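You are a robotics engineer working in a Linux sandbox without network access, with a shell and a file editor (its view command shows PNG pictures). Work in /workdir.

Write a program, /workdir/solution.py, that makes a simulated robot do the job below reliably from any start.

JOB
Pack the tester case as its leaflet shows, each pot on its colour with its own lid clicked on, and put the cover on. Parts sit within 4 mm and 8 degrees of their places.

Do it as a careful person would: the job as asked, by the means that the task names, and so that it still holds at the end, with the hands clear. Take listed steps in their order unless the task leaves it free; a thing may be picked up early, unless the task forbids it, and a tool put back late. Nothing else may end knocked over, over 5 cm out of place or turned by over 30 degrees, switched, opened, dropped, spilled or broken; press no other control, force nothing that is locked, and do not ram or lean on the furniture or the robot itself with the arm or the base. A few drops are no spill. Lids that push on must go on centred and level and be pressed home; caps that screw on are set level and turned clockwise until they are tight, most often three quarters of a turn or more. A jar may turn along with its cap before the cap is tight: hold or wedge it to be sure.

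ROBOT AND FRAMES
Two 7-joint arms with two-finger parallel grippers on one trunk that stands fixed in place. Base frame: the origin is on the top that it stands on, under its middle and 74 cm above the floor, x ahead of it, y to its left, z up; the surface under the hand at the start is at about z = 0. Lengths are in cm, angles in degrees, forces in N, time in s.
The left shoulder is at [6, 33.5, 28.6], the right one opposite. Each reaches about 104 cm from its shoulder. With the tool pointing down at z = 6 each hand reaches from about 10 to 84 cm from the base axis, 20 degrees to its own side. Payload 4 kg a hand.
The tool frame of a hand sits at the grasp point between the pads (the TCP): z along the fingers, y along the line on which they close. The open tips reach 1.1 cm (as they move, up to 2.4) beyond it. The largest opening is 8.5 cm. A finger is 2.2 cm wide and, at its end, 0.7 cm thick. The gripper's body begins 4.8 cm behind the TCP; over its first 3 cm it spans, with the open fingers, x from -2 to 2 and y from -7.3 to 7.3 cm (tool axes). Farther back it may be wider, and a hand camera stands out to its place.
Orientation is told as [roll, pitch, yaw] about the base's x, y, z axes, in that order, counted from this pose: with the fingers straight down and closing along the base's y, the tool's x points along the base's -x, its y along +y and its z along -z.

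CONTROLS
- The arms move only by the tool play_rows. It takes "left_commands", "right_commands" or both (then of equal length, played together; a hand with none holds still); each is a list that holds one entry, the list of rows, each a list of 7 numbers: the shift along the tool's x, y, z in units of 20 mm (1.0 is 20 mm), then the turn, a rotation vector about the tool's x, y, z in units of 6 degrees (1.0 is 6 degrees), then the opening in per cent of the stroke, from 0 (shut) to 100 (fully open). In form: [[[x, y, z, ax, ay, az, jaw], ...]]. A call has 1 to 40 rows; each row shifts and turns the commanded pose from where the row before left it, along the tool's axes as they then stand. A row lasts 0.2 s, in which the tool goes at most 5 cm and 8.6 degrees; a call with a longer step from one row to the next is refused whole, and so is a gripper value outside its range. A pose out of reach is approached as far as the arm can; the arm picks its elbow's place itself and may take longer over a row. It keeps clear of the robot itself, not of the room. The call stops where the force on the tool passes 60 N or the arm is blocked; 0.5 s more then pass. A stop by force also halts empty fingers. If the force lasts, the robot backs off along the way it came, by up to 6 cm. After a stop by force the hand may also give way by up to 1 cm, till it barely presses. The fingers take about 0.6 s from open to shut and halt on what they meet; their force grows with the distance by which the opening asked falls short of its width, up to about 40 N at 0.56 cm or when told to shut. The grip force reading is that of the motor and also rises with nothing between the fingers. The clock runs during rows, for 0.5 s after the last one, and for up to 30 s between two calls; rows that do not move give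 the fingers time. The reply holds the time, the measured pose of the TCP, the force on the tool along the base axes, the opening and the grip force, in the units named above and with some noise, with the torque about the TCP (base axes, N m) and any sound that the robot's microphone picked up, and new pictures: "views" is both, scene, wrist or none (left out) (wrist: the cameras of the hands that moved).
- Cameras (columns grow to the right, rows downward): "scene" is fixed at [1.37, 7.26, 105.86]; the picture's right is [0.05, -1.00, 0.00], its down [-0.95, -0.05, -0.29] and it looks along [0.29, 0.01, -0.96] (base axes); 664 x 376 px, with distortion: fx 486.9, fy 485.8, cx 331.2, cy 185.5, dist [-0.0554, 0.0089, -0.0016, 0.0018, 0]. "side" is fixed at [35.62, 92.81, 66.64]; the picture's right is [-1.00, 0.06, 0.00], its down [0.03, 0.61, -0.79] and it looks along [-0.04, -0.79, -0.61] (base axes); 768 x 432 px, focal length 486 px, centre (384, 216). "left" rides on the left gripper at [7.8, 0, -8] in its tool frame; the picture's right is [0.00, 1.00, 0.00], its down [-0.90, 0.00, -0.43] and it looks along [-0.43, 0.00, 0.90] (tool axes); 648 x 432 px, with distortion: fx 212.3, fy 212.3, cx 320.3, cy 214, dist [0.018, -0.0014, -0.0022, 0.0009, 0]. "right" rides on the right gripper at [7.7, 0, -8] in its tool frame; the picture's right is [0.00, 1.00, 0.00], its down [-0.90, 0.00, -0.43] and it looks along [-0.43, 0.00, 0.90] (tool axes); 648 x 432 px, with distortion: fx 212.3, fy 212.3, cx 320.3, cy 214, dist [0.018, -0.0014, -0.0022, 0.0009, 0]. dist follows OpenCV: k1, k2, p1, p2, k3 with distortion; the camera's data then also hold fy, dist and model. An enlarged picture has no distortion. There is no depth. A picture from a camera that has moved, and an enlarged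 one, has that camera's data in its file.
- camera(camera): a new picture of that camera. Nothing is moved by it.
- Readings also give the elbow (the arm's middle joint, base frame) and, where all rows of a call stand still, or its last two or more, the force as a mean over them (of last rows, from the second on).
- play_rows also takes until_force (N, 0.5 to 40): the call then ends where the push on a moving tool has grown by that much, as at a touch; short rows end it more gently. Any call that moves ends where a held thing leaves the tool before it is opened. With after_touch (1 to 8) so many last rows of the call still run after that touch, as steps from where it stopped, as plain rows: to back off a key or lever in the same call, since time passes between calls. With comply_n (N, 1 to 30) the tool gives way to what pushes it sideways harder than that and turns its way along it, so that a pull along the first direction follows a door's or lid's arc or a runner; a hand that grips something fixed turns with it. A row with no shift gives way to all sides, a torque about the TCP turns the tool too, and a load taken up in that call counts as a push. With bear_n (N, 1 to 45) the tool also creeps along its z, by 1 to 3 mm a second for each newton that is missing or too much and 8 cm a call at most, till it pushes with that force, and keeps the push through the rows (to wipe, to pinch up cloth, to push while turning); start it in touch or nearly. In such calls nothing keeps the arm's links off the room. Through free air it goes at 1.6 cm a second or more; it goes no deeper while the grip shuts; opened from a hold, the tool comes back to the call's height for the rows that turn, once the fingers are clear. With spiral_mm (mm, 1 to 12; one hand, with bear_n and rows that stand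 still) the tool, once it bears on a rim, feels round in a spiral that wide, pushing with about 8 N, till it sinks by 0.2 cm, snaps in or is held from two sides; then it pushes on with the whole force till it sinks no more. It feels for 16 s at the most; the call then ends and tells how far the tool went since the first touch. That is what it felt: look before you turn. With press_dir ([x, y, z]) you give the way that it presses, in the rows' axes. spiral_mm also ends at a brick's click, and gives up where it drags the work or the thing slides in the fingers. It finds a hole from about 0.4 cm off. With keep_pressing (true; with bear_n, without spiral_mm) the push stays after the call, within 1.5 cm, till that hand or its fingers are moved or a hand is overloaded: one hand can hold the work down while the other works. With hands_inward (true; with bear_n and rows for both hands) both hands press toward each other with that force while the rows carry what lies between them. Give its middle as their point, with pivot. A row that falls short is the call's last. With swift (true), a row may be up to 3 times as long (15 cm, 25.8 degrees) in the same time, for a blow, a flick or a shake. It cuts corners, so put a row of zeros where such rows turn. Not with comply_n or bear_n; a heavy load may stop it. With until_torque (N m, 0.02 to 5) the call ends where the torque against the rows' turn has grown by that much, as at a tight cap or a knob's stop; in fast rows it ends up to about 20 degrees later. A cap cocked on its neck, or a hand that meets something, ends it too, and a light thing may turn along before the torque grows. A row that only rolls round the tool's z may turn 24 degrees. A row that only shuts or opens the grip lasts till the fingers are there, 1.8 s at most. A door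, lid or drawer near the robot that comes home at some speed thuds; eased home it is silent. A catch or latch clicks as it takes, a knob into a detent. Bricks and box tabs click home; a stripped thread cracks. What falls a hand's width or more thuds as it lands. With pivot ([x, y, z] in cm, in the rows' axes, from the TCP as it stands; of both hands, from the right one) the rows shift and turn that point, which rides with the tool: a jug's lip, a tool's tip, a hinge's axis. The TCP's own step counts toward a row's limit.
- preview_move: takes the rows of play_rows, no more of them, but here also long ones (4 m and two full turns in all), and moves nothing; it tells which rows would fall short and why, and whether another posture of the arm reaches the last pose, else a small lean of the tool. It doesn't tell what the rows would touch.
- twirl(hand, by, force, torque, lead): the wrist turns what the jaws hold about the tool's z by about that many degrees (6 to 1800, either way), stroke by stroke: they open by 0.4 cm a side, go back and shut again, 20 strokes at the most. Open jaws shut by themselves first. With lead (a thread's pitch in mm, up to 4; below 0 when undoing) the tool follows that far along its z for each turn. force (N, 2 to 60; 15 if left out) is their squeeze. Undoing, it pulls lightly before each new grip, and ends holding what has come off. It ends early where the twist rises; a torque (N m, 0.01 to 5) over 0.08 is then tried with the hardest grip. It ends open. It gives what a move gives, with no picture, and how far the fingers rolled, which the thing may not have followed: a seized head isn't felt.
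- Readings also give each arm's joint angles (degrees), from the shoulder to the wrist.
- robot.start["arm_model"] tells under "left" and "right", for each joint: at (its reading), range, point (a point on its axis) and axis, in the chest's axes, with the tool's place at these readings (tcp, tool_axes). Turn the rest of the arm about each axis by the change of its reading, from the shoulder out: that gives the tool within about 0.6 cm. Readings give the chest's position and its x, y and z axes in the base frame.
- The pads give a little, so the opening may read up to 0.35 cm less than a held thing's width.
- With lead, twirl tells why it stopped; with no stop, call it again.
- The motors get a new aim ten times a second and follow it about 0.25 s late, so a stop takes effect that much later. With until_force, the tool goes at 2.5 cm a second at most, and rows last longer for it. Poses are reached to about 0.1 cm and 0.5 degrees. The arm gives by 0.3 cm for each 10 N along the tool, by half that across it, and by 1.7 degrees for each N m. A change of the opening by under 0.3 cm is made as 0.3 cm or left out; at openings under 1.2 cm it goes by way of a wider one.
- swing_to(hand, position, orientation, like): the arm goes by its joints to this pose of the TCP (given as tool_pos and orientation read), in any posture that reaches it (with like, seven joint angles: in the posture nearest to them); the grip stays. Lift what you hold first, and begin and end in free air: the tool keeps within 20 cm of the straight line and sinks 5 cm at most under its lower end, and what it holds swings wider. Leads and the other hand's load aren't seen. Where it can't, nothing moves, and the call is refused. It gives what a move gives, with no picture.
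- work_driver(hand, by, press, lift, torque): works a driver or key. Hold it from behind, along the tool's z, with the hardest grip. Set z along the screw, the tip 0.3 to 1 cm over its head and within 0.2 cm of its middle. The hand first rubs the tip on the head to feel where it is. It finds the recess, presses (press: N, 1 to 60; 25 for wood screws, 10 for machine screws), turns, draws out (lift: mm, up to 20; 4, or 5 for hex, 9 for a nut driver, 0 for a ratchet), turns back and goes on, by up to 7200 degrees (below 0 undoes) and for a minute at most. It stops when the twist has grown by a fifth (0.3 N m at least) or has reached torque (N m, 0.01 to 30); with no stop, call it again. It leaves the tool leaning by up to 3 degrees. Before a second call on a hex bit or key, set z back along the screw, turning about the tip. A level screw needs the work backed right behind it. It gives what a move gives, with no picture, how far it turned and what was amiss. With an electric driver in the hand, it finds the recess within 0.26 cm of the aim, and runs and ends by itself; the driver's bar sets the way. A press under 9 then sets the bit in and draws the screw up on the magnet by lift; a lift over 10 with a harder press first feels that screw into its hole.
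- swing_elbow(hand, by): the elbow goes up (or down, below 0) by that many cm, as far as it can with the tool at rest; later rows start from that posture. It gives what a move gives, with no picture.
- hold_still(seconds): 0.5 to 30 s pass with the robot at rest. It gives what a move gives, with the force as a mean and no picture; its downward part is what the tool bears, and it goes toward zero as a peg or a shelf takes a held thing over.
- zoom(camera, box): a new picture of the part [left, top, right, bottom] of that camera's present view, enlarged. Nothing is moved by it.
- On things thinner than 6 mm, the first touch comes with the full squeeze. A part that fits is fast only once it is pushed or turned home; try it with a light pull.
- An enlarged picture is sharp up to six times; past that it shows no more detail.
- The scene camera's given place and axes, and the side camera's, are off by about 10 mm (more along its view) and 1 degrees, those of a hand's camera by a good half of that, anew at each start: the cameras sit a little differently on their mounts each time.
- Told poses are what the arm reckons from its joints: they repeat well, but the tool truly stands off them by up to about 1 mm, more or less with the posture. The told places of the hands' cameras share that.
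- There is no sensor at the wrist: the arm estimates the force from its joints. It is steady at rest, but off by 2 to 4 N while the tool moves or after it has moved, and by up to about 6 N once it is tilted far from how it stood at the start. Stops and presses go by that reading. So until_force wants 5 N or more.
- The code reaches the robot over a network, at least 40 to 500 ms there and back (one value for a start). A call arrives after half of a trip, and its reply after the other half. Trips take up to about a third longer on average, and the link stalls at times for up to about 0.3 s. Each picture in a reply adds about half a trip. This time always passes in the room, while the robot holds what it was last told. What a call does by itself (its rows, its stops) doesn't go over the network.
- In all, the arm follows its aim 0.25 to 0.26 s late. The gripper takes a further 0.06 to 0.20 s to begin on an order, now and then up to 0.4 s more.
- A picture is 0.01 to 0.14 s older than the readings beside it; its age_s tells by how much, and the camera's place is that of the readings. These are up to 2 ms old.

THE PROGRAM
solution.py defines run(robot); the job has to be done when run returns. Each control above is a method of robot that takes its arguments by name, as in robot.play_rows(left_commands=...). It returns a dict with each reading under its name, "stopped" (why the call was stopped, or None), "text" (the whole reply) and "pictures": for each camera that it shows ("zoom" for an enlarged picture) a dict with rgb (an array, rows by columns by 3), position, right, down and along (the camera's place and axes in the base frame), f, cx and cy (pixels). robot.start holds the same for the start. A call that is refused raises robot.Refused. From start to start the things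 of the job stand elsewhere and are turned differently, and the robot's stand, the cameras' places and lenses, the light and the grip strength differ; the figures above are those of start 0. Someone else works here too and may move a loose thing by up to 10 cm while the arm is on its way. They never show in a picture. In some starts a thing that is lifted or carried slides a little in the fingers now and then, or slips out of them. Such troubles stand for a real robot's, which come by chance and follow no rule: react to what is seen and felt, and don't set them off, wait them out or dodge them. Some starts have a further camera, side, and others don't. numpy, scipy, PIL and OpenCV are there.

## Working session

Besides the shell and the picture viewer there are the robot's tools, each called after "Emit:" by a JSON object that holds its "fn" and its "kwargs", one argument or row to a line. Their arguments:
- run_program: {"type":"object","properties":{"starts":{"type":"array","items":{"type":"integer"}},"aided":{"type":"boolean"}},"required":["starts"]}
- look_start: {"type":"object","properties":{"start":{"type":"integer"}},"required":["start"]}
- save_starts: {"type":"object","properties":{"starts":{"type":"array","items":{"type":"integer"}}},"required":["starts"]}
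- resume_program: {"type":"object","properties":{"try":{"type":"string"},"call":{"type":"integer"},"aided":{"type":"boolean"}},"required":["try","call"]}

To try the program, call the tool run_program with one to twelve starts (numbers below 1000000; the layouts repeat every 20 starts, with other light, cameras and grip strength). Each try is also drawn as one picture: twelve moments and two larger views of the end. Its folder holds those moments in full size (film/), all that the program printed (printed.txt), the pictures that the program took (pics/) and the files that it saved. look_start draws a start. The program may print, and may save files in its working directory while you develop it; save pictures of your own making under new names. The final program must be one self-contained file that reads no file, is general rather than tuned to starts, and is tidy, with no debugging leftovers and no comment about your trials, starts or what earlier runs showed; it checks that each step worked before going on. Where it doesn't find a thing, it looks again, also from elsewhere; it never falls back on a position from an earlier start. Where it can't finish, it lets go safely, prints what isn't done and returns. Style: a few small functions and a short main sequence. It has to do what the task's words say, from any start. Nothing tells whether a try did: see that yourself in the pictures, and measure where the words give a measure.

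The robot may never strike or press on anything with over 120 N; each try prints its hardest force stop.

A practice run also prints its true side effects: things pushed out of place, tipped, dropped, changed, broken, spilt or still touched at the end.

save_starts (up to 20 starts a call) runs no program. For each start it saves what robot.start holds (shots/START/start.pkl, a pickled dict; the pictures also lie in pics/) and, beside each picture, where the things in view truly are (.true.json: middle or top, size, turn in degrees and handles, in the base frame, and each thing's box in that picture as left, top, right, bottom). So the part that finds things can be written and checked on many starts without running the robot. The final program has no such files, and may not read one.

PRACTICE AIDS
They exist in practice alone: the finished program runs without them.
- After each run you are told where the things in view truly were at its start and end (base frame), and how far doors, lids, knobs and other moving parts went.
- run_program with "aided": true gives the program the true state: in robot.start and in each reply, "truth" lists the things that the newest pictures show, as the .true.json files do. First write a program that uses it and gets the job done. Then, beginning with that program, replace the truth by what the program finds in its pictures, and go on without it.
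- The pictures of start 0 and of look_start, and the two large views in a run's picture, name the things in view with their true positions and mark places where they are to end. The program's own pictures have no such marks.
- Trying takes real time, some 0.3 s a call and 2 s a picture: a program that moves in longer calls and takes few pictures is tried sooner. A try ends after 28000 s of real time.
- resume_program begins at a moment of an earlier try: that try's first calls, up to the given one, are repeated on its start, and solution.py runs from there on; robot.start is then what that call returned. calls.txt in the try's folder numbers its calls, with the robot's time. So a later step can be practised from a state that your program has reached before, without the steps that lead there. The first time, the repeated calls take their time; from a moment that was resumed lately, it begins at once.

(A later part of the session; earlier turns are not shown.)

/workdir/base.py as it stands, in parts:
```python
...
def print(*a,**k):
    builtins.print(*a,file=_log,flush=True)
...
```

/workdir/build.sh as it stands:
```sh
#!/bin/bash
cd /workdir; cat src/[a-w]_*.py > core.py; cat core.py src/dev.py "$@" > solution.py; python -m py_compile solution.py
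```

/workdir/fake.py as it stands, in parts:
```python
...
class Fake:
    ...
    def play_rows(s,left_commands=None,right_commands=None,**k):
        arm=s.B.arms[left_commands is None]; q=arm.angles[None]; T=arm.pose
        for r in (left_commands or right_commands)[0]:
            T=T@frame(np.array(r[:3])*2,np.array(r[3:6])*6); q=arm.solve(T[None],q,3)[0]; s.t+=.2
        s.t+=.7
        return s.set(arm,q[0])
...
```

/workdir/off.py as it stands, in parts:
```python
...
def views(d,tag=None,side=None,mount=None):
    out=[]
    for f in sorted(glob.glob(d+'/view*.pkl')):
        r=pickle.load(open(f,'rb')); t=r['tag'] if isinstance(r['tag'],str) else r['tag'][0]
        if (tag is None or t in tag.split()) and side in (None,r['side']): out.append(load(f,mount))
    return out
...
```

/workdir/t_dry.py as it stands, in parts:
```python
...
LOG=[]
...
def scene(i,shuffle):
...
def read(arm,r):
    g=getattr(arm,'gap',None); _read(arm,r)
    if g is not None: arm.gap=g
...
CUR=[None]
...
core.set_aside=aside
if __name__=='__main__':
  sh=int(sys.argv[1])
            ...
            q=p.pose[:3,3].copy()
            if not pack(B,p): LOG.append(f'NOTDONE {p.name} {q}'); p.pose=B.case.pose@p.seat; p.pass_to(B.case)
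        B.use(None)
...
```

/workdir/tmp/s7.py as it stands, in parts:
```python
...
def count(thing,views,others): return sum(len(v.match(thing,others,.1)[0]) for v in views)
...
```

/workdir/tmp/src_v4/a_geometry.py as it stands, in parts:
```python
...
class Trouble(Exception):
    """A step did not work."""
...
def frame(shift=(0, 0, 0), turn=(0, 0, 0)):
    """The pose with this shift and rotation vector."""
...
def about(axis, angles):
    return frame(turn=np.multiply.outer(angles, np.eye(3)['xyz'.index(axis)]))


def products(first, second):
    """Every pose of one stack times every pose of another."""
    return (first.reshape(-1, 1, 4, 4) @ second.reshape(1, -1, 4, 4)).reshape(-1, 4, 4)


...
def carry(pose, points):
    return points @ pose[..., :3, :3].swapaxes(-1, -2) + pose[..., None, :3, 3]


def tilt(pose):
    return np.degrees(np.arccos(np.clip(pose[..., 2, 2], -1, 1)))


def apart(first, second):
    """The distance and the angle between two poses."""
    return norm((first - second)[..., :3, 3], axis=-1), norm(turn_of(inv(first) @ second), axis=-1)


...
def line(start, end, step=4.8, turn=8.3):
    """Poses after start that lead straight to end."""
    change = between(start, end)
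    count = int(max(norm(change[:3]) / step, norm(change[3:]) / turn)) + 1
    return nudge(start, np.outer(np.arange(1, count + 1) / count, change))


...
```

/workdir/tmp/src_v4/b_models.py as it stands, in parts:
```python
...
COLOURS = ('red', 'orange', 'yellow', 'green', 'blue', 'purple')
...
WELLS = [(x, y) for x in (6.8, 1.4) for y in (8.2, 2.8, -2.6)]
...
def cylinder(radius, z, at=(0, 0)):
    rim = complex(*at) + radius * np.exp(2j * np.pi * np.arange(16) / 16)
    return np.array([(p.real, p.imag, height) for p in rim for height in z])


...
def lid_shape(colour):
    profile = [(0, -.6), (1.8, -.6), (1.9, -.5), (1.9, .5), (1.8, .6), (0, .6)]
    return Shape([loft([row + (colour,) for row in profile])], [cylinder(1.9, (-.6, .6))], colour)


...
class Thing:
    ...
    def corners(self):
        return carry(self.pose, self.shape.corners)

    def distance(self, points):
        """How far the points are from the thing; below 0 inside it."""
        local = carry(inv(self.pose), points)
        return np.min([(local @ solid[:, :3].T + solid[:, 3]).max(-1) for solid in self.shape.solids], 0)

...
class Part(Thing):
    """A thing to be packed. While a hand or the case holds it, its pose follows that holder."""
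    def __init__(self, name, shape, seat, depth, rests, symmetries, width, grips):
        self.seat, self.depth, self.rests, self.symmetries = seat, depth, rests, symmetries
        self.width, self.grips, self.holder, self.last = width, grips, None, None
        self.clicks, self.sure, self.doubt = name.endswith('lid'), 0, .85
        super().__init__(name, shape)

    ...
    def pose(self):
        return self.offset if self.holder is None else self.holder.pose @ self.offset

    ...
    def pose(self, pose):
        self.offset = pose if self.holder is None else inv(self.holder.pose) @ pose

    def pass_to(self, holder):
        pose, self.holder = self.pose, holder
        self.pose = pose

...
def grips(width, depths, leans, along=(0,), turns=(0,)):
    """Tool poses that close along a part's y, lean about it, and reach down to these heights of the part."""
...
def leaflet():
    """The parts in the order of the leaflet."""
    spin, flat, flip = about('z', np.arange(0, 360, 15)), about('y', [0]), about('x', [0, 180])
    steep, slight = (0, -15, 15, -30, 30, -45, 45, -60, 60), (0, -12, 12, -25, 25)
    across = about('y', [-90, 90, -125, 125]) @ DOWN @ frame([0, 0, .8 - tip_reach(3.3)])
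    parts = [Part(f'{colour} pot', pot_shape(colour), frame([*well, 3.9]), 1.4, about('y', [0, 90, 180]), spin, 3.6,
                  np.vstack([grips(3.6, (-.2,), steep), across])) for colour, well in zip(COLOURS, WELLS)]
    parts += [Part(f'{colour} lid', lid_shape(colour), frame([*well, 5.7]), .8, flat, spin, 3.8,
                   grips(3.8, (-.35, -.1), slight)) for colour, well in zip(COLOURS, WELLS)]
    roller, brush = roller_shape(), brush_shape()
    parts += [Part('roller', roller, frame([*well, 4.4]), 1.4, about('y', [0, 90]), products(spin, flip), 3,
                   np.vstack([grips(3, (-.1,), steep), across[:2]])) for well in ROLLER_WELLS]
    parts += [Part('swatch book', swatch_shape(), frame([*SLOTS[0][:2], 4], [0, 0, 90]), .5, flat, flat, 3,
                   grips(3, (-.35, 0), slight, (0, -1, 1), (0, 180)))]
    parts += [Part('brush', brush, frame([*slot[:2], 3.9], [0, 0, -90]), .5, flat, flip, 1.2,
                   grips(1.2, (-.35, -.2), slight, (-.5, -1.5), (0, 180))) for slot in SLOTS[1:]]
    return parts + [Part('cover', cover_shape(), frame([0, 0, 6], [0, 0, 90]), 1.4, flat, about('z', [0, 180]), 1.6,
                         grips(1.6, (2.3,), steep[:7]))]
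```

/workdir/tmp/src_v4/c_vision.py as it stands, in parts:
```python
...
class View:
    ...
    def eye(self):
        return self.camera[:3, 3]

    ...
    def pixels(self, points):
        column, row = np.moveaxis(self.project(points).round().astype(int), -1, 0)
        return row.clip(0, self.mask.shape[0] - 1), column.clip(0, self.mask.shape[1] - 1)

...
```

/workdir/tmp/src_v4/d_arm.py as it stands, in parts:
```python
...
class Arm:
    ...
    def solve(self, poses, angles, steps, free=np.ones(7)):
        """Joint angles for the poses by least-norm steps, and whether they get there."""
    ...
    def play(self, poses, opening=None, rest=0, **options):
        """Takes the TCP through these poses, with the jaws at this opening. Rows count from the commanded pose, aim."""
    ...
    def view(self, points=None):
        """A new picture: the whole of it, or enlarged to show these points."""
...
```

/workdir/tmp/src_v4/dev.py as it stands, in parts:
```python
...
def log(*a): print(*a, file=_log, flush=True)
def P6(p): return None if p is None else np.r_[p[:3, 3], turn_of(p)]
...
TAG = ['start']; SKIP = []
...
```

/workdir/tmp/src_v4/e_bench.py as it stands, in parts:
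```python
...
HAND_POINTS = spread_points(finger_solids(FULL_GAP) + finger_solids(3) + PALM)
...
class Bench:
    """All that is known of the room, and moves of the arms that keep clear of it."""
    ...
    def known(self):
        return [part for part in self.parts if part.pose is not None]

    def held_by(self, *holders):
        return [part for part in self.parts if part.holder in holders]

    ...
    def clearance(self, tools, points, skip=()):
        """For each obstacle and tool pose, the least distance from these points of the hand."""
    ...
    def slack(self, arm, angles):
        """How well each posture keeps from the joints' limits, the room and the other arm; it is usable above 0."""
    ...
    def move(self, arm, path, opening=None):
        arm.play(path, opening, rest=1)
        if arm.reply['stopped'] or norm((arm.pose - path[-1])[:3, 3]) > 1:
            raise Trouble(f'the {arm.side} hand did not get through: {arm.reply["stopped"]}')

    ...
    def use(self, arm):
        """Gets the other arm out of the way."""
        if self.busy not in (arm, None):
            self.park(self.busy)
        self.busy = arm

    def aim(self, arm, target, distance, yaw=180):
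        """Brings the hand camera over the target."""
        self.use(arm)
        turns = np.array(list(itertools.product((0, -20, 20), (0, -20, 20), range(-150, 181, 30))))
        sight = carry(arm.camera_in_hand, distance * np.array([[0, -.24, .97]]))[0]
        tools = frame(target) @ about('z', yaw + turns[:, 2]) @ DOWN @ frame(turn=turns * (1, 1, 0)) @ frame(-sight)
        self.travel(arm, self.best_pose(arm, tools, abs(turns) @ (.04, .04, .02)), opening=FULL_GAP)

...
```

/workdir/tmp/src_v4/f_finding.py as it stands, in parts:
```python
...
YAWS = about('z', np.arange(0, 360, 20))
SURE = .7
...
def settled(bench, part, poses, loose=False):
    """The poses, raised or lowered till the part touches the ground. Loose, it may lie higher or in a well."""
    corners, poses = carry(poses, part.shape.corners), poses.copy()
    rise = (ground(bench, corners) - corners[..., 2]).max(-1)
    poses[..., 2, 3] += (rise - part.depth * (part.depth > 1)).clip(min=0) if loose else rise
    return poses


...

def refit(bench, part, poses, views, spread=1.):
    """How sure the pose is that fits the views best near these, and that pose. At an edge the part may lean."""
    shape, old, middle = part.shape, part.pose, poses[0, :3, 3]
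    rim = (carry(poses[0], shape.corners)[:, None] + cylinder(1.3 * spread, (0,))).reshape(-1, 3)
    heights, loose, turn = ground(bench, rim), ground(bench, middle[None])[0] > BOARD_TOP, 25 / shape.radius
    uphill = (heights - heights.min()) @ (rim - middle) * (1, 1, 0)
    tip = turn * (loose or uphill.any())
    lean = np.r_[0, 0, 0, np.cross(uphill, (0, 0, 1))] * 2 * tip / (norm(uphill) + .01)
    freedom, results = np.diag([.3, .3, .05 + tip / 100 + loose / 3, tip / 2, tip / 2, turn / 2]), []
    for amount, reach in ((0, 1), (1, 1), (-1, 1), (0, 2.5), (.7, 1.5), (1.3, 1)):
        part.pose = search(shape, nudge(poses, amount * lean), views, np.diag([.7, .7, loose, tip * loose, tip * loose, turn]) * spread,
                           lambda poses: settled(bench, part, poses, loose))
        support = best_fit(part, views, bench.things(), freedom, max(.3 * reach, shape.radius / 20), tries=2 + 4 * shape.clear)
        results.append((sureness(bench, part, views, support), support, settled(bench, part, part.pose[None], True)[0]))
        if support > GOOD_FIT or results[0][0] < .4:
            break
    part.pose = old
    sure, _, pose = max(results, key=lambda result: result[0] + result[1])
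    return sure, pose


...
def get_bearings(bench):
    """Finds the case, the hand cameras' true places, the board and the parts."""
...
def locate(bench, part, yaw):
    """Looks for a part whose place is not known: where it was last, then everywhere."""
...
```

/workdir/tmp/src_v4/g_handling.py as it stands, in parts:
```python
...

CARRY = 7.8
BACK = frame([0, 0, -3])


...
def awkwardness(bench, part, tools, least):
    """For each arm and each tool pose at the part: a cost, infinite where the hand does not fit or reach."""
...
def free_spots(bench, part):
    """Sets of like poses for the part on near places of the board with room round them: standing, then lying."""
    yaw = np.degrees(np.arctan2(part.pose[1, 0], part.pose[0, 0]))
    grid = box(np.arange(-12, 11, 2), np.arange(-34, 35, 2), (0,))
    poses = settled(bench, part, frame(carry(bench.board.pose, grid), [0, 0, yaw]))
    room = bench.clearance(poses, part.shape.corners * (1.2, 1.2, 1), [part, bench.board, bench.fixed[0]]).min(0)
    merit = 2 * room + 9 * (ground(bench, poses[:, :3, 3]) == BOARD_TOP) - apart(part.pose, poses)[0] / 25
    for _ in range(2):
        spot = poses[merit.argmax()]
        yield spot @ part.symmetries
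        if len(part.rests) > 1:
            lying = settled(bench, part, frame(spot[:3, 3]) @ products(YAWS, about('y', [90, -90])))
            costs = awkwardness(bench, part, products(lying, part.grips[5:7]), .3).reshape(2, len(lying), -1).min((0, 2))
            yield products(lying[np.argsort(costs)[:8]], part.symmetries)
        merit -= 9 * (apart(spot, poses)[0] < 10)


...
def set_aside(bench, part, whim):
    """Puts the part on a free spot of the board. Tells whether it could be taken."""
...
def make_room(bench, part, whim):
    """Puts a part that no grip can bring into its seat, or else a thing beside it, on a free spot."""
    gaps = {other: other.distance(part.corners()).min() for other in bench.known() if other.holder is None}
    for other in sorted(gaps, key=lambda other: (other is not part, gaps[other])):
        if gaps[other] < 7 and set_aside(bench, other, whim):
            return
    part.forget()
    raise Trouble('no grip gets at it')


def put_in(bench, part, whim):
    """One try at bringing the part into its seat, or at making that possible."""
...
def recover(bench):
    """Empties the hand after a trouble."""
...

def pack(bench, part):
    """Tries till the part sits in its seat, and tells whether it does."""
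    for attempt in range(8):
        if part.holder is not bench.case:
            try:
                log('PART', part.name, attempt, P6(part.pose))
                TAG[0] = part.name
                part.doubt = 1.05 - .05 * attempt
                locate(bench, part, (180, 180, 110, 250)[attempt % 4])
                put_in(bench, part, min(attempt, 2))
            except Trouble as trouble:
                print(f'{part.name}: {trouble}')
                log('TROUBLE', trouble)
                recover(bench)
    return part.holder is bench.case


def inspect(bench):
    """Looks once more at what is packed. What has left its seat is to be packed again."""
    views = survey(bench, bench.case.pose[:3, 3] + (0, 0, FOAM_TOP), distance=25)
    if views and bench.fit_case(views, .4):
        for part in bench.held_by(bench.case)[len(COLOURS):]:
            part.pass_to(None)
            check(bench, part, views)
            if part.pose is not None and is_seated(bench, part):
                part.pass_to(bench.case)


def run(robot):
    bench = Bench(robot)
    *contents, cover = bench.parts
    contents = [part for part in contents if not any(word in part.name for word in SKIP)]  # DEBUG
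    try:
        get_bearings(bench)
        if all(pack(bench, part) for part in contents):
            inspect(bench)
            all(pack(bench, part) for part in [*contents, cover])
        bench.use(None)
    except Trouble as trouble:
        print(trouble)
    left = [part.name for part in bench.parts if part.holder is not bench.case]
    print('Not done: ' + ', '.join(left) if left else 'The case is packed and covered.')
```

```bash
cd /workdir && for f in runs/01[1-8]_*/log.txt; do grep -H -B1 -A9 "^  \[.*held thing left" $f | grep -E "held thing left the tool; the c|found|play_ .* gap [1-9]" | cut -c1-190 | head -5; done; grep -c SLID runs/01[5-8]_*/log.txt | tr '\n' ' '; grep -h SLID runs/01[5-8]_*/log.txt | cut -c1-150
```

```text
runs/013_start22/log.txt-  [340] 697.6 play_ l n=1  [43.1, 40.17, 4.04] [0.3, -0.2, 86.9] F [-0.6, -1.1, -1.5] gap 3.0  
runs/013_start22/log.txt:  [341] 698.8 play_ l n=3  [43.06, 40.26, 10.93] [0.2, -0.3, 87.0] F [-0.9, -0.1, -1.2] gap 0.0 stopped in row 3 (left hand): the held thing left the tool; the comma
runs/013_start22/log.txt-TROUBLE the left hand did not get through: stopped in row 3 (left hand): the held thing left the tool; the commanded pose is now the measured one
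runs/013_start22/log.txt-  [345] 708.7 play_ l n=2  [40.79, 40.25, 19.43] [-0.2, 0.1, 180.0] F [1.1, 0.8, -1.0] gap 8.48  
runs/013_start22/log.txt-   found swatch book 1.8 [43.08 40.24  1.55] tilt 6.0 moved 6.91 TRUE-err [-0.22 -0.06 -0.05] tilt 6/0
runs/017_start35/log.txt-  [236] 591.8 play_ r n=1  [42.72, -34.96, 3.78] [0.0, 0.1, -52.6] F [-0.4, 0.3, 1.5] gap 3.72  
runs/017_start35/log.txt:  [237] 593.4 play_ r n=3  [42.69, -35.0, 10.7] [0.1, 0.1, -52.7] F [1.3, -0.7, 0.7] gap 0.72 stopped in row 3 (right hand): the held thing left the tool; the comman
runs/017_start35/log.txt-TROUBLE the right hand did not get through: stopped in row 3 (right hand): the held thing left the tool; the commanded pose is now the measured one
runs/017_start35/log.txt-  [238] 594.9 play_ r n=1  [42.69, -35.0, 10.69] [0.1, 0.1, -52.6] F [1.3, -0.7, 0.7] gap 1.2  
runs/017_start35/log.txt-  [239] 596.6 play_ r n=4  [42.7, -35.04, 19.73] [0.1, 0.1, -52.6] F [-0.5, -0.9, 0.0] gap 1.2  
runs/018_start36/log.txt-  [236] 483.1 play_ r n=3  [40.32, -19.31, 10.61] [0.0, -0.2, -36.4] F [-2.3, 0.6, -0.2] gap 3.81  
runs/018_start36/log.txt:  [237] 485.6 swing r n=0  [33.17, 13.3, 10.62] [-0.2, -0.1, 30.4] F [-1.9, 0.5, -0.2] gap 0.0 stopped (right hand): the held thing left the tool; the commanded pose
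runs/018_start36/log.txt-TROUBLE stopped (right hand): the held thing left the tool; the commanded pose is now the measured one
runs/018_start36/log.txt-  [243] 502.0 play_ l n=2  [31.08, 13.16, 19.4] [0.0, -0.1, 179.9] F [2.2, 0.0, -4.2] gap 8.49  
runs/015_start20/log.txt:0 runs/016_start24/log.txt:1 runs/016_start26/log.txt:0 runs/016_start31/log.txt:0 runs/016_start32/log.txt:2 runs/017_start23/log.txt:2 runs/017_start27/log.txt:1 runs/017_start35/log.txt:0 runs/017_start38/log.txt:0 runs/017_start39/log.txt:0 runs/017_start46/log.txt:0 runs/018_start28/log.txt:1 runs/018_start29/log.txt:0 runs/018_start30/log.txt:0 runs/018_start36/log.txt:0 runs/018_start58/log.txt:0 runs/018_start59/log.txt:0    sight SLID [-0.11  0.18  0.29] [ 0. -1. -1.] [ 0.91 72.35  0.53] TRUE-err [-0.06  0.26  0.01] tilt 1/0
   sight SLID [-0.08 -0.02  0.37] [-0. -3.  0.] [ 0.94 72.44  0.24] TRUE-err [ 0.04  0.01 -0.01] tilt 2/3
   sight SLID [0.18 0.14 0.45] [ 0.  1. -1.] [  0.65 115.97   0.32] TRUE-err [-0.11 -0.12  0.09] tilt 2/0
   sight SLID [ 0.06 -0.   -0.09] [ 3. -6.  0.] [ 0.88 89.61  0.86] TRUE-err [ 0.02 -0.11  0.25] tilt 6/7
   sight SLID [-0.24  0.05  0.53] [-0. -1. -1.] [  0.82 104.68   0.36] TRUE-err [-0.14  0.15 -0.04] tilt 1/2
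   sight SLID [ 0.13 -0.03 -0.06] [ 5. -4. -2.] [ 0.92 89.2   1.  ] TRUE-err [-0.03  0.12  0.13] tilt 5/0
   sight SLID [ 0.2  -0.01  0.31] [ -1. -18.   1.] [ 0.92 90.63  0.86] TRUE-err [-0.    0.06  0.07] tilt 19/15
```

```bash
cd /workdir && python - <<'EOF'
import re
def sub(f,a,b):
    s=open(f).read(); assert s.count(a)==1,(f,a,s.count(a)); open(f,'w').write(s.replace(a,b))
sub('src/b_models.py',"""    parts += [Part(f'{colour} lid', lid_shape(colour), frame([*well, 5.7]), .8, flat, spin, 3.8,
                   grips(3.8, (-.35, -.1), slight)) for colour, well in zip(COLOURS, WELLS)]
""","""    on_lid = np.vstack([grips(3.8, (-.35, -.1), slight + (-45, 45)), flip[1] @ grips(3.8, (-.35,), (-45, 45))])
    parts += [Part(f'{colour} lid', lid_shape(colour), frame([*well, 5.7]), .8, about('y', [0, 90]), spin, 3.8, on_lid)
              for colour, well in zip(COLOURS, WELLS)]
""")
sub('src/b_models.py',"self.clicks, self.sure, self.doubt = name.endswith('lid'), 0, .85","self.clicks, self.sure, self.doubt, self.tries = name.endswith('lid'), 0, .85, 0")
sub('src/f_finding.py','''def refit(bench''','''def right_way_up(pose, view):
    """The pose of a lid, turned over if the view shows its other face. The hollow face is darker than its rim."""
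    side = np.sign(carry(inv(pose), view.eye[None])[0, 2])
    rim, inside = [view.hsv[view.pixels(carry(pose, cylinder(radius, (.6 * side,))))][:, 2] for radius in (1.72, 1.42)]
    return pose @ about('x', 180 * (np.mean(inside < .85 * rim) > .5) - 180 * (side < 0))


def refit(bench''')
sub('src/f_finding.py',"    return sure, pose\n","    return sure, right_way_up(pose, views[0]) if part.clicks else pose\n")
sub('src/g_handling.py','''    """Puts a part that no grip can bring into its seat, or else a thing beside it, on a free spot."""
    gaps = {other: other.distance(part.corners()).min() for other in bench.known() if other.holder is None}
    for other in sorted(gaps, key=lambda other: (other is not part, gaps[other])):
        if gaps[other] < 7 and set_aside(bench, other, whim):
            return
''','''    """Puts a part that no grip can bring into its seat on a free spot, or first the things that hem it in."""
    lids = [lid for lid in bench.held_by(bench.case) if lid.clicks]
    gaps = {other: other.distance(part.corners()).min() for other in bench.known()
            if all(apart(lid.pose, other.pose)[0] > 2 for lid in lids)}
    for other in sorted(gaps, key=lambda other: (other is not part, other.holder is bench.case, gaps[other])):
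        loose = other.holder is None
        if gaps[other] < (7 if loose else 2.5) and other.pose is not None and set_aside(bench, other, whim):
            if loose or part.pose is None or set_aside(bench, part, whim):
                return
''')
s=open('src/g_handling.py').read()
a=s.index('def pack('); b=s.index('def inspect(')
s=s[:a]+'''def pack(bench, parts):
    """Keeps trying with the first of these parts that is not in its seat. Tells whether they all get in."""
    while waiting := [part for part in parts if part.holder is not bench.case]:
        part = waiting[0]
        if part.tries == TRIES:
            return False
        try:
            log('PART', part.name, part.tries, P6(part.pose))
            TAG[0] = part.name
            part.doubt = max(1.05 - .05 * part.tries, SURE)
            locate(bench, part, (180, 180, 110, 250)[part.tries % 4])
            put_in(bench, part, min(part.tries, 2))
        except Trouble as trouble:
            print(f'{part.name}: {trouble}')
            log('TROUBLE', trouble)
            recover(bench)
        part.tries += 1
    return True


'''+s[b:]
s=s.replace('''        if all(pack(bench, part) for part in contents):
            inspect(bench)
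            all(pack(bench, part) for part in [*contents, cover])
''','''        if pack(bench, contents):
            inspect(bench)
            pack(bench, [*contents, cover])
''').replace("CARRY = 7.8\n","CARRY = 7.8\nTRIES = 12\n")
open('src/g_handling.py','w').write(s)
sub('t_dry.py',"if not pack(B,p):","if not pack(B,B.parts[:B.parts.index(p)+1]):")
EOF
./build.sh && cat fake.py && cat > t_stuck.py <<'EOF'
from t_dry import *
def stuck(i,name,rel,before=None):
    B,F=scene(i,0); LOG.clear(); p=part(B,name); k=B.parts.index(p); CUR[0]=p; t0=time.time()
    for q in B.parts[:k]: q.pose=B.case.pose@q.seat; q.pass_to(B.case)
    p.pose=settled(B,p,(B.case.pose@rel)[None])[0]; p.tries=1
    try:
        B.aim(B.arms[1],(30,-10,0),30); B.aim(B.arms[0],p.pose[:3,3],28)
        ok=pack(B,B.parts[:k+1])
    except Trouble as e: ok=str(e)
    print(i,name,ok,'tries',p.tries,'%.0fs'%(time.time()-t0),*LOG,flush=True)
_place=core.place
def place(B,arm,p,base,goal): _place(B,arm,p,base,goal); LOG.append(f'[{p.name}>{base.name} tilt {tilt(p.pose):.0f} lean {180-tilt(arm.pose):.0f} {arm.side[0]}]')
core.place=place
if __name__=='__main__':
  for i in map(int,sys.argv[1:]):
    stuck(i,'green lid',frame([4.1,5.5,0],[180,0,0]))
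    stuck(i,'red lid',frame([4.1,.1,0]))
    stuck(i,'purple lid',frame([-6,3,0],[180,0,0]))
    stuck(i,'purple lid',frame([3,-18,0],[180,0,0]))
EOF
python t_stuck.py 16 3
```

```text
# kinematic stand-in for the robot: no pictures
from off import *
class Fake:
    Refused=RuntimeError
    def __init__(s,i):
        s.start=pickle.load(open(f'shots/{i}/start.pkl','rb')); s.r=dict(s.start); s.t=0; s.verbose=False; s.swings=0
    def set(s,arm,q):
        T=arm.chain(q[None])[0][0]
        s.r=dict(s.r,stopped=None); h=arm.side
        s.r[h+'_joint angles']=q; s.r[h+'_tool_pos']=T[:3,3]; s.r[h+'_orientation']=Rotation.from_matrix((T@DOWN)[:3,:3]).as_euler('xyz',degrees=True)
        if s.verbose: print('   ',h,T[:3,3],s.r[h+'_orientation'],q.round())
        return s.r
    def swing_to(s,hand,position,orientation,like):
        arm=s.B.arms[hand=='right']; s.swings+=1; s.t+=2.5+abs(like-arm.angles).max()/35; return s.set(arm,np.array(like))
    def play_rows(s,left_commands=None,right_commands=None,**k):
        arm=s.B.arms[left_commands is None]; q=arm.angles[None]; T=arm.pose
        for r in (left_commands or right_commands)[0]:
            T=T@frame(np.array(r[:3])*2,np.array(r[3:6])*6); q=arm.solve(T[None],q,3)[0]; s.t+=.2
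        s.t+=.7
        return s.set(arm,q[0])
CASEY={}
green lid: no grip gets at it
green lid: no grip gets at it
green lid: no grip gets at it
green lid: no grip gets at it
green lid: no grip gets at it
green lid: no grip gets at it
green lid: no grip gets at it
green lid: no grip gets at it
green lid: no grip gets at it
green lid: no grip gets at it
green lid: no grip gets at it
16 green lid False tries 12 128s ASIDE(green lid,False) [green pot>board tilt 0 lean 0 l] ASIDE(green pot,True) ASIDE(green lid,False) [blue pot>board tilt 0 lean 0 l] ASIDE(blue pot,True) ASIDE(green lid,False) [green pot>case tilt 0 lean 0 l] [blue pot>case tilt 0 lean 0 l] ASIDE(green lid,False) [green pot>board tilt 0 lean 0 l] ASIDE(green pot,True) ASIDE(green lid,False) [blue pot>board tilt 0 lean 0 l] ASIDE(blue pot,True) ASIDE(green lid,False) [green pot>case tilt 0 lean 0 l] [blue pot>case tilt 0 lean 0 l] ASIDE(green lid,False) [green pot>board tilt 0 lean 0 l] ASIDE(green pot,True) ASIDE(green lid,False) [blue pot>board tilt 0 lean 0 l] ASIDE(blue pot,True) ASIDE(green lid,False) [green pot>case tilt 0 lean 0 l] [blue pot>case tilt 0 lean 0 l] ASIDE(green lid,False) [blue pot>board tilt 0 lean 0 l] ASIDE(blue pot,True) ASIDE(green lid,False) [green pot>board tilt 0 lean 0 l] ASIDE(green pot,True) ASIDE(green lid,False) [green pot>case tilt 0 lean 0 l] [blue pot>case tilt 0 lean 0 l] ASIDE(green lid,False) [blue pot>board tilt 0 lean 0 l] ASIDE(blue pot,True) ASIDE(green lid,False) [green pot>board tilt 0 lean 0 l] ASIDE(green pot,True) ASIDE(green lid,False) [green pot>case tilt 0 lean 0 l] [blue pot>case tilt 0 lean 0 l] ASIDE(green lid,False) [green pot>board tilt 0 lean 0 l] ASIDE(green pot,True) ASIDE(green lid,False) [blue pot>board tilt 0 lean 0 l] ASIDE(blue pot,True) ASIDE(green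 lid,False) [green pot>case tilt 0 lean 0 l] [blue pot>case tilt 0 lean 0 l] ASIDE(green lid,False) [green pot>board tilt 0 lean 0 l] ASIDE(green pot,True) ASIDE(green lid,False) [blue pot>board tilt 0 lean 0 l] ASIDE(blue pot,True) ASIDE(green lid,False) [green pot>case tilt 0 lean 0 l] [blue pot>case tilt 0 lean 0 l] ASIDE(green lid,False) [green pot>board tilt 0 lean 0 l] ASIDE(green pot,True) ASIDE(green lid,False) [blue pot>board tilt 0 lean 0 l] ASIDE(blue pot,True) ASIDE(green lid,False) [green pot>case tilt 0 lean 0 l] [blue pot>case tilt 0 lean 0 l] ASIDE(green lid,False) [blue pot>board tilt 0 lean 0 l] ASIDE(blue pot,True) ASIDE(green lid,False) [green pot>board tilt 0 lean 0 l] ASIDE(green pot,True) ASIDE(green lid,False) [green pot>case tilt 0 lean 0 l] [blue pot>case tilt 0 lean 0 l] ASIDE(green lid,False) [blue pot>board tilt 0 lean 0 l] ASIDE(blue pot,True) ASIDE(green lid,False) [green pot>board tilt 0 lean 0 l] ASIDE(green pot,True) ASIDE(green lid,False) [green pot>case tilt 0 lean 0 l] [blue pot>case tilt 0 lean 0 l] ASIDE(green lid,False) [blue pot>board tilt 0 lean 0 l] ASIDE(blue pot,True) ASIDE(green lid,False) [green pot>board tilt 0 lean 0 l] ASIDE(green pot,True) ASIDE(green lid,False) [green pot>case tilt 0 lean 0 l] [blue pot>case tilt 0 lean 0 l]
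16 red lid True tries 3 25s ASIDE(red lid,False) [orange pot>board tilt 0 lean 0 l] ASIDE(orange pot,True) ASIDE(red lid,False) [yellow pot>board tilt 0 lean 0 l] ASIDE(yellow pot,True) ASIDE(red lid,False) [blue pot>board tilt 0 lean 0 l] ASIDE(blue pot,True) [red lid>board tilt 0 lean 0 l] ASIDE(red lid,True) [orange pot>case tilt 0 lean 0 l] [yellow pot>case tilt 0 lean 0 l] [blue pot>case tilt 0 lean 0 l] [red lid>case tilt 0 lean 0 l]
16 purple lid False tries 12 23s [purple lid>board tilt 90 lean 45 l] ASIDE(purple lid,True) [purple lid>board tilt 90 lean 45 l] ASIDE(purple lid,True) [purple lid>board tilt 90 lean 45 l] ASIDE(purple lid,True) [purple lid>board tilt 90 lean 45 l] ASIDE(purple lid,True) [purple lid>board tilt 90 lean 45 l] ASIDE(purple lid,True) [purple lid>board tilt 90 lean 45 l] ASIDE(purple lid,True) [purple lid>board tilt 90 lean 45 l] ASIDE(purple lid,True) [purple lid>board tilt 90 lean 45 l] ASIDE(purple lid,True) [purple lid>board tilt 90 lean 45 l] ASIDE(purple lid,True) [purple lid>board tilt 90 lean 45 l] ASIDE(purple lid,True) [purple lid>board tilt 90 lean 45 l] ASIDE(purple lid,True)
16 purple lid True tries 3 4s [purple lid>board tilt 90 lean 45 l] ASIDE(purple lid,True) [purple lid>case tilt 0 lean 45 r]
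green lid: no grip gets at it
green lid: no grip gets at it
green lid: no grip gets at it
green lid: no grip gets at it
green lid: no grip gets at it
green lid: no grip gets at it
green lid: no grip gets at it
green lid: no grip gets at it
green lid: no grip gets at it
green lid: no grip gets at it
green lid: no grip gets at it
3 green lid False tries 12 122s ASIDE(green lid,False) [green pot>board tilt 0 lean 0 l] ASIDE(green pot,True) ASIDE(green lid,False) [blue pot>board tilt 0 lean 0 l] ASIDE(blue pot,True) ASIDE(green lid,False) [green pot>case tilt 0 lean 0 l] [blue pot>case tilt 0 lean 0 l] ASIDE(green lid,False) [blue pot>board tilt 0 lean 0 l] ASIDE(blue pot,True) ASIDE(green lid,False) [green pot>board tilt 0 lean 0 l] ASIDE(green pot,True) ASIDE(green lid,False) [green pot>case tilt 0 lean 0 l] [blue pot>case tilt 0 lean 0 l] ASIDE(green lid,False) [blue pot>board tilt 0 lean 0 l] ASIDE(blue pot,True) ASIDE(green lid,False) [green pot>board tilt 0 lean 0 l] ASIDE(green pot,True) ASIDE(green lid,False) [green pot>case tilt 0 lean 0 l] [blue pot>case tilt 0 lean 0 l] ASIDE(green lid,False) [blue pot>board tilt 0 lean 0 l] ASIDE(blue pot,True) ASIDE(green lid,False) [green pot>board tilt 0 lean 0 l] ASIDE(green pot,True) ASIDE(green lid,False) [green pot>case tilt 0 lean 0 l] [blue pot>case tilt 0 lean 0 l] ASIDE(green lid,False) [blue pot>board tilt 0 lean 0 l] ASIDE(blue pot,True) ASIDE(green lid,False) [green pot>board tilt 0 lean 0 l] ASIDE(green pot,True) ASIDE(green lid,False) [green pot>case tilt 0 lean 0 l] [blue pot>case tilt 0 lean 0 l] ASIDE(green lid,False) [blue pot>board tilt 0 lean 0 l] ASIDE(blue pot,True) ASIDE(green lid,False) [green pot>board tilt 0 lean 0 l] ASIDE(green pot,True) ASIDE(green lid,False) [green pot>case tilt 0 lean 0 l] [blue pot>case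 tilt 0 lean 0 l] ASIDE(green lid,False) [blue pot>board tilt 0 lean 0 l] ASIDE(blue pot,True) ASIDE(green lid,False) [green pot>board tilt 0 lean 0 l] ASIDE(green pot,True) ASIDE(green lid,False) [green pot>case tilt 0 lean 0 l] [blue pot>case tilt 0 lean 0 l] ASIDE(green lid,False) [blue pot>board tilt 0 lean 0 l] ASIDE(blue pot,True) ASIDE(green lid,False) [green pot>board tilt 0 lean 0 l] ASIDE(green pot,True) ASIDE(green lid,False) [green pot>case tilt 0 lean 0 l] [blue pot>case tilt 0 lean 0 l] ASIDE(green lid,False) [blue pot>board tilt 0 lean 0 l] ASIDE(blue pot,True) ASIDE(green lid,False) [green pot>board tilt 0 lean 0 l] ASIDE(green pot,True) ASIDE(green lid,False) [green pot>case tilt 0 lean 0 l] [blue pot>case tilt 0 lean 0 l] ASIDE(green lid,False) [blue pot>board tilt 0 lean 0 l] ASIDE(blue pot,True) ASIDE(green lid,False) [green pot>board tilt 0 lean 0 l] ASIDE(green pot,True) ASIDE(green lid,False) [green pot>case tilt 0 lean 0 l] [blue pot>case tilt 0 lean 0 l] ASIDE(green lid,False) [blue pot>board tilt 0 lean 0 l] ASIDE(blue pot,True) ASIDE(green lid,False) [green pot>board tilt 0 lean 0 l] ASIDE(green pot,True) ASIDE(green lid,False) [green pot>case tilt 0 lean 0 l] [blue pot>case tilt 0 lean 0 l]
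3 red lid True tries 4 26s ASIDE(red lid,False) [brush>board tilt 0 lean 0 l] ASIDE(brush,True) ASIDE(red lid,False) [yellow pot>board tilt 0 lean 0 l] ASIDE(yellow pot,True) ASIDE(red lid,False) [orange pot>board tilt 0 lean 0 l] ASIDE(orange pot,True) ASIDE(red lid,False) [blue pot>board tilt 0 lean 0 l] ASIDE(blue pot,True) [red lid>board tilt 0 lean 0 l] ASIDE(red lid,True) [orange pot>case tilt 0 lean 0 l] [yellow pot>case tilt 0 lean 0 l] [blue pot>case tilt 0 lean 0 l] [red lid>case tilt 0 lean 0 l]
3 purple lid False tries 12 21s [purple lid>board tilt 90 lean 45 l] ASIDE(purple lid,True) [purple lid>board tilt 90 lean 45 l] ASIDE(purple lid,True) [purple lid>board tilt 90 lean 45 l] ASIDE(purple lid,True) [purple lid>board tilt 90 lean 45 l] ASIDE(purple lid,True) [purple lid>board tilt 90 lean 45 l] ASIDE(purple lid,True) [purple lid>board tilt 90 lean 45 l] ASIDE(purple lid,True) [purple lid>board tilt 90 lean 45 l] ASIDE(purple lid,True) [purple lid>board tilt 90 lean 45 l] ASIDE(purple lid,True) [purple lid>board tilt 90 lean 45 l] ASIDE(purple lid,True) [purple lid>board tilt 90 lean 45 l] ASIDE(purple lid,True) [purple lid>board tilt 90 lean 45 l] ASIDE(purple lid,True)
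3 purple lid True tries 3 4s purple l:l4/0s [purple lid>board tilt 90 lean 45 l] ASIDE(purple lid,True) [purple lid>case tilt 0 lean 45 r]
```

```bash
cd /workdir && python - <<'EOF'
def sub(f,a,b):
    s=open(f).read(); assert s.count(a)==1,(f,a,s.count(a)); open(f,'w').write(s.replace(a,b))
sub('src/b_models.py',"on_lid = np.vstack([grips(3.8, (-.35, -.1), slight + (-45, 45)), flip[1] @ grips(3.8, (-.35,), (-45, 45))])",
 "on_lid = products(flip, np.vstack([grips(3.8, (-.35, -.1), slight + (-45, 45)), grips(3.8, (-.35,), (0,), (-.6, .6))]))")
sub('src/g_handling.py','''            lying = settled(bench, part, frame(spot[:3, 3]) @ products(YAWS, about('y', [90, -90])))
            costs = awkwardness(bench, part, products(lying, part.grips[5:7]), .3).reshape(2, len(lying), -1).min((0, 2))
            yield products(lying[np.argsort(costs)[:8]], part.symmetries)
        merit -= 9 * (apart(spot, poses)[0] < 10)
''','''            lying = settled(bench, part, frame(spot[:3, 3]) @ YAWS @ about('y', -90))
            costs = awkwardness(bench, part, lying @ part.grips[6], .2).min(0)
            yield products(lying[np.argsort(costs)[:np.clip(np.isfinite(costs).sum(), 1, 8)]], part.symmetries)
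        merit -= 9 * (apart(spot, poses)[0] < 10)
    yield spot @ about('x', 180) @ part.symmetries
''')
sub('src/g_handling.py',"with room round them: standing, then lying.","with room round them: standing, lying, upside down.")
EOF
sed -i 's/^def stuck/core.TRIES=6\ndef stuck/; s/LOG.append(f.\[{p.name}>{base.name} tilt {tilt(p.pose):.0f} lean {180-tilt(arm.pose):.0f} {arm.side\[0\]}\].)/LOG.append(f"[{p.name}>{base.name} t{tilt(p.pose):.0f} l{180-tilt(arm.pose):.0f} {arm.side[0]}]")/' t_stuck.py; sed -i 's/\*LOG,flush=True/*[l for l in LOG if "ASIDE" not in l][:12],flush=True/' t_stuck.py
./build.sh; (python t_stuck.py 16 5 9 & python t_stuck.py 3 0 12; wait) | grep -v "no grip"
```

```text
3 green lid True tries 4 82s [green pot>board t0 l0 l] [blue pot>board t0 l0 l] [green lid>board t180 l0 l] [green pot>case t0 l0 l] [blue pot>case t0 l0 l] green li:l3/0s [green lid>board t90 l45 l] green li:l3/0s [green lid>case t0 l45 l]
16 green lid True tries 4 82s [green pot>board t0 l0 l] [blue pot>board t0 l0 l] [green lid>board t180 l0 l] [green pot>case t0 l0 l] [blue pot>case t0 l0 l] green li:l4/0s [green lid>board t90 l45 l] green li:r3/0s [green lid>case t0 l45 r]
16 red lid True tries 3 60s [orange pot>board t0 l0 l] [yellow pot>board t0 l0 l] [red lid>board t0 l0 l] [orange pot>case t0 l0 l] [yellow pot>case t0 l0 l] [red lid>case t0 l0 l]
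3 red lid True tries 4 74s [brush>board t0 l0 l] [yellow pot>board t0 l0 l] [orange pot>board t0 l0 l] [red lid>board t0 l0 l] [orange pot>case t0 l0 l] [yellow pot>case t0 l0 l] [red lid>case t0 l0 l]
16 purple lid True tries 3 21s purple l:l3/0s [purple lid>board t90 l45 l] purple l:l3/0s [purple lid>case t0 l45 l]
3 purple lid True tries 3 20s purple l:l3/0s [purple lid>board t90 l45 l] purple l:l4/2s [purple lid>case t0 l45 l]
16 purple lid True tries 3 14s [purple lid>board t90 l45 r] purple l:r4/0s [purple lid>case t0 l45 r]
3 purple lid True tries 3 17s [purple lid>board t90 l45 l] purple l:l3/0s purple l:l4/0s [purple lid>case t0 l45 l]
5 green lid True tries 4 78s [green pot>board t0 l0 l] [blue pot>board t0 l0 l] [green lid>board t180 l0 l] [green pot>case t0 l0 l] [blue pot>case t0 l0 l] green li:l3/0s [green lid>board t90 l45 l] green li:l3/0s green li:r4/0s [green lid>case t0 l45 r]
0 green lid True tries 4 78s [green pot>board t0 l0 l] [blue pot>board t0 l0 l] [green lid>board t180 l0 l] [green pot>case t0 l0 l] [blue pot>case t0 l0 l] green li:l4/0s [green lid>board t90 l45 l] green li:l4/1s [green lid>case t0 l45 l]
5 red lid True tries 3 48s [orange pot>board t0 l0 l] [yellow pot>board t0 l0 l] [red lid>board t0 l0 l] [orange pot>case t0 l0 l] [yellow pot>case t0 l0 l] [red lid>case t0 l0 l]
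0 red lid True tries 3 45s [orange pot>board t0 l0 l] [yellow pot>board t0 l0 l] [red lid>board t0 l0 l] [orange pot>case t0 l0 l] [yellow pot>case t0 l0 l] [red lid>case t0 l0 l]
5 purple lid True tries 3 20s [purple lid>board t90 l45 l] purple l:l4/0s purple l:l3/0s [purple lid>case t0 l45 l]
5 purple lid True tries 3 18s purple l:r3/0s [purple lid>board t90 l45 r] purple l:r3/0s purple l:r3/0s [purple lid>case t0 l45 r]
0 purple lid True tries 5 55s [purple lid>board t180 l12 l] [purple lid>board t180 l0 l] purple l:r3/0s [purple lid>board t90 l45 r] purple l:r4/0s purple l:r4/0s [purple lid>case t0 l45 r]
0 purple lid True tries 3 16s [purple lid>board t90 l45 l] purple l:l3/0s purple l:l3/0s [purple lid>case t0 l45 l]
9 green lid True tries 4 73s [green pot>board t0 l0 l] [blue pot>board t0 l0 l] [green lid>board t180 l0 l] [green pot>case t0 l0 l] [blue pot>case t0 l0 l] [green lid>board t90 l45 r] green li:r4/0s [green lid>case t0 l45 r]
9 red lid True tries 3 60s [orange pot>board t0 l0 l] [yellow pot>board t0 l0 l] [red lid>board t0 l0 l] [orange pot>case t0 l0 l] [yellow pot>case t0 l0 l] [red lid>case t0 l0 l]
9 purple lid True tries 3 19s purple l:l3/0s [purple lid>board t90 l45 l] purple l:l3/1s [purple lid>case t0 l45 l]
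12 green lid True tries 6 114s [brush>board t0 l0 l] [brush>board t0 l12 l] [green pot>board t0 l0 l] [blue pot>board t0 l0 l] [green lid>board t180 l0 l] [green pot>case t0 l0 l] [blue pot>case t0 l0 l] green li:l4/0s [green lid>board t90 l45 l] green li:r4/0s [green lid>case t0 l45 r]
9 purple lid True tries 3 15s purple l:r5/0s [purple lid>board t90 l45 r] purple l:r4/1s purple l:r4/0s [purple lid>case t0 l45 r]
12 red lid True tries 4 34s [brush>board t0 l0 l] [orange pot>board t0 l0 l] [yellow pot>board t0 l0 l] [red lid>board t0 l0 l] [orange pot>case t0 l0 l] [yellow pot>case t0 l0 l] [red lid>case t0 l0 l]
12 purple lid True tries 3 8s purple l:l3/0s [purple lid>board t90 l45 l] purple l:r3/0s [purple lid>case t0 l45 r]
12 purple lid True tries 3 7s [purple lid>board t90 l45 l] purple l:l3/0s purple l:l3/0s [purple lid>case t0 l45 l]
```

```bash
cd /workdir && cat > src/x_drop.py <<'EOF'

# fault injection: lets things go during carries
DROP = .55
_travel = Bench.travel
def travel(self, arm, goal, opening=None, load=HAND_POINTS, floor=11):
    start = arm.pose
    _travel(self, arm, goal, opening, load, floor)
    held = self.held_by(arm)
    if floor == CARRY and held and held[0].tries == 0 and DICE.random() < DROP:
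        for k in range(30):
            back = (start - goal)[:3, 3] * (1, 1, 0); back /= norm(back); back = about('z', DICE.normal(0, 20 + 3 * k))[:3, :3] @ back
            d, v = DICE.uniform(0, 20), DICE.uniform(.5, 4.5)
            path = frame(np.outer(np.linspace(d + 2 * v, d - 1.5 * v, 8), back)) @ goal
            whole = np.concatenate([line(goal, path[0], 2), path])
            if self.clearance(whole, load).min() > .5 and (self.slack(arm, arm.solve(whole, np.tile(arm.angles, (len(whole), 1)), 6)[0]) > 0).all():
                self.move(arm, [path[0]])
                rows = [[*(inv(path[0])[:3, :3] @ -back * v / 2), 0, 0, 0, 100 * (arm.gap + 1) / 8.5 * (k < 3)] for k in range(4)]
                arm.read(arm.robot.play_rows(**{arm.side + '_commands': [rows]}))
                arm.play([arm.pose], 0, rest=2)
                log('DROPPED', held[0].name, 'd %.1f v %.1f' % (d, v), P6(inv(self.case.pose) @ held[0].pose))
                raise Trouble('injected slip')
Bench.travel = travel
def _run(robot):
    global DICE, TRIES
    DICE = np.random.default_rng(int(robot.start['pictures']['left']['rgb'].sum()))
    TRIES = 7
    bench = Bench(robot); get_bearings(bench); failed = []
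    for k, part in enumerate(bench.parts):
        if part.name == 'cover': inspect(bench)
        while not pack(bench, [p for p in bench.parts[:k + 1] if p not in failed]):
            bad = [p for p in bench.parts if p.holder is not bench.case and p not in failed][0]
            failed += [bad] + [p for p in bench.parts if p.name == bad.name.replace('pot', 'lid') != bad.name]; log('FAILED', bad.name)
    bench.use(None)
    print('failed', [p.name for p in failed], 'tries', [p.tries for p in bench.parts])
EOF
./build.sh src/x_drop.py; python -c "import solution" ; rm -f log.txt
```

```text
(no output)
```

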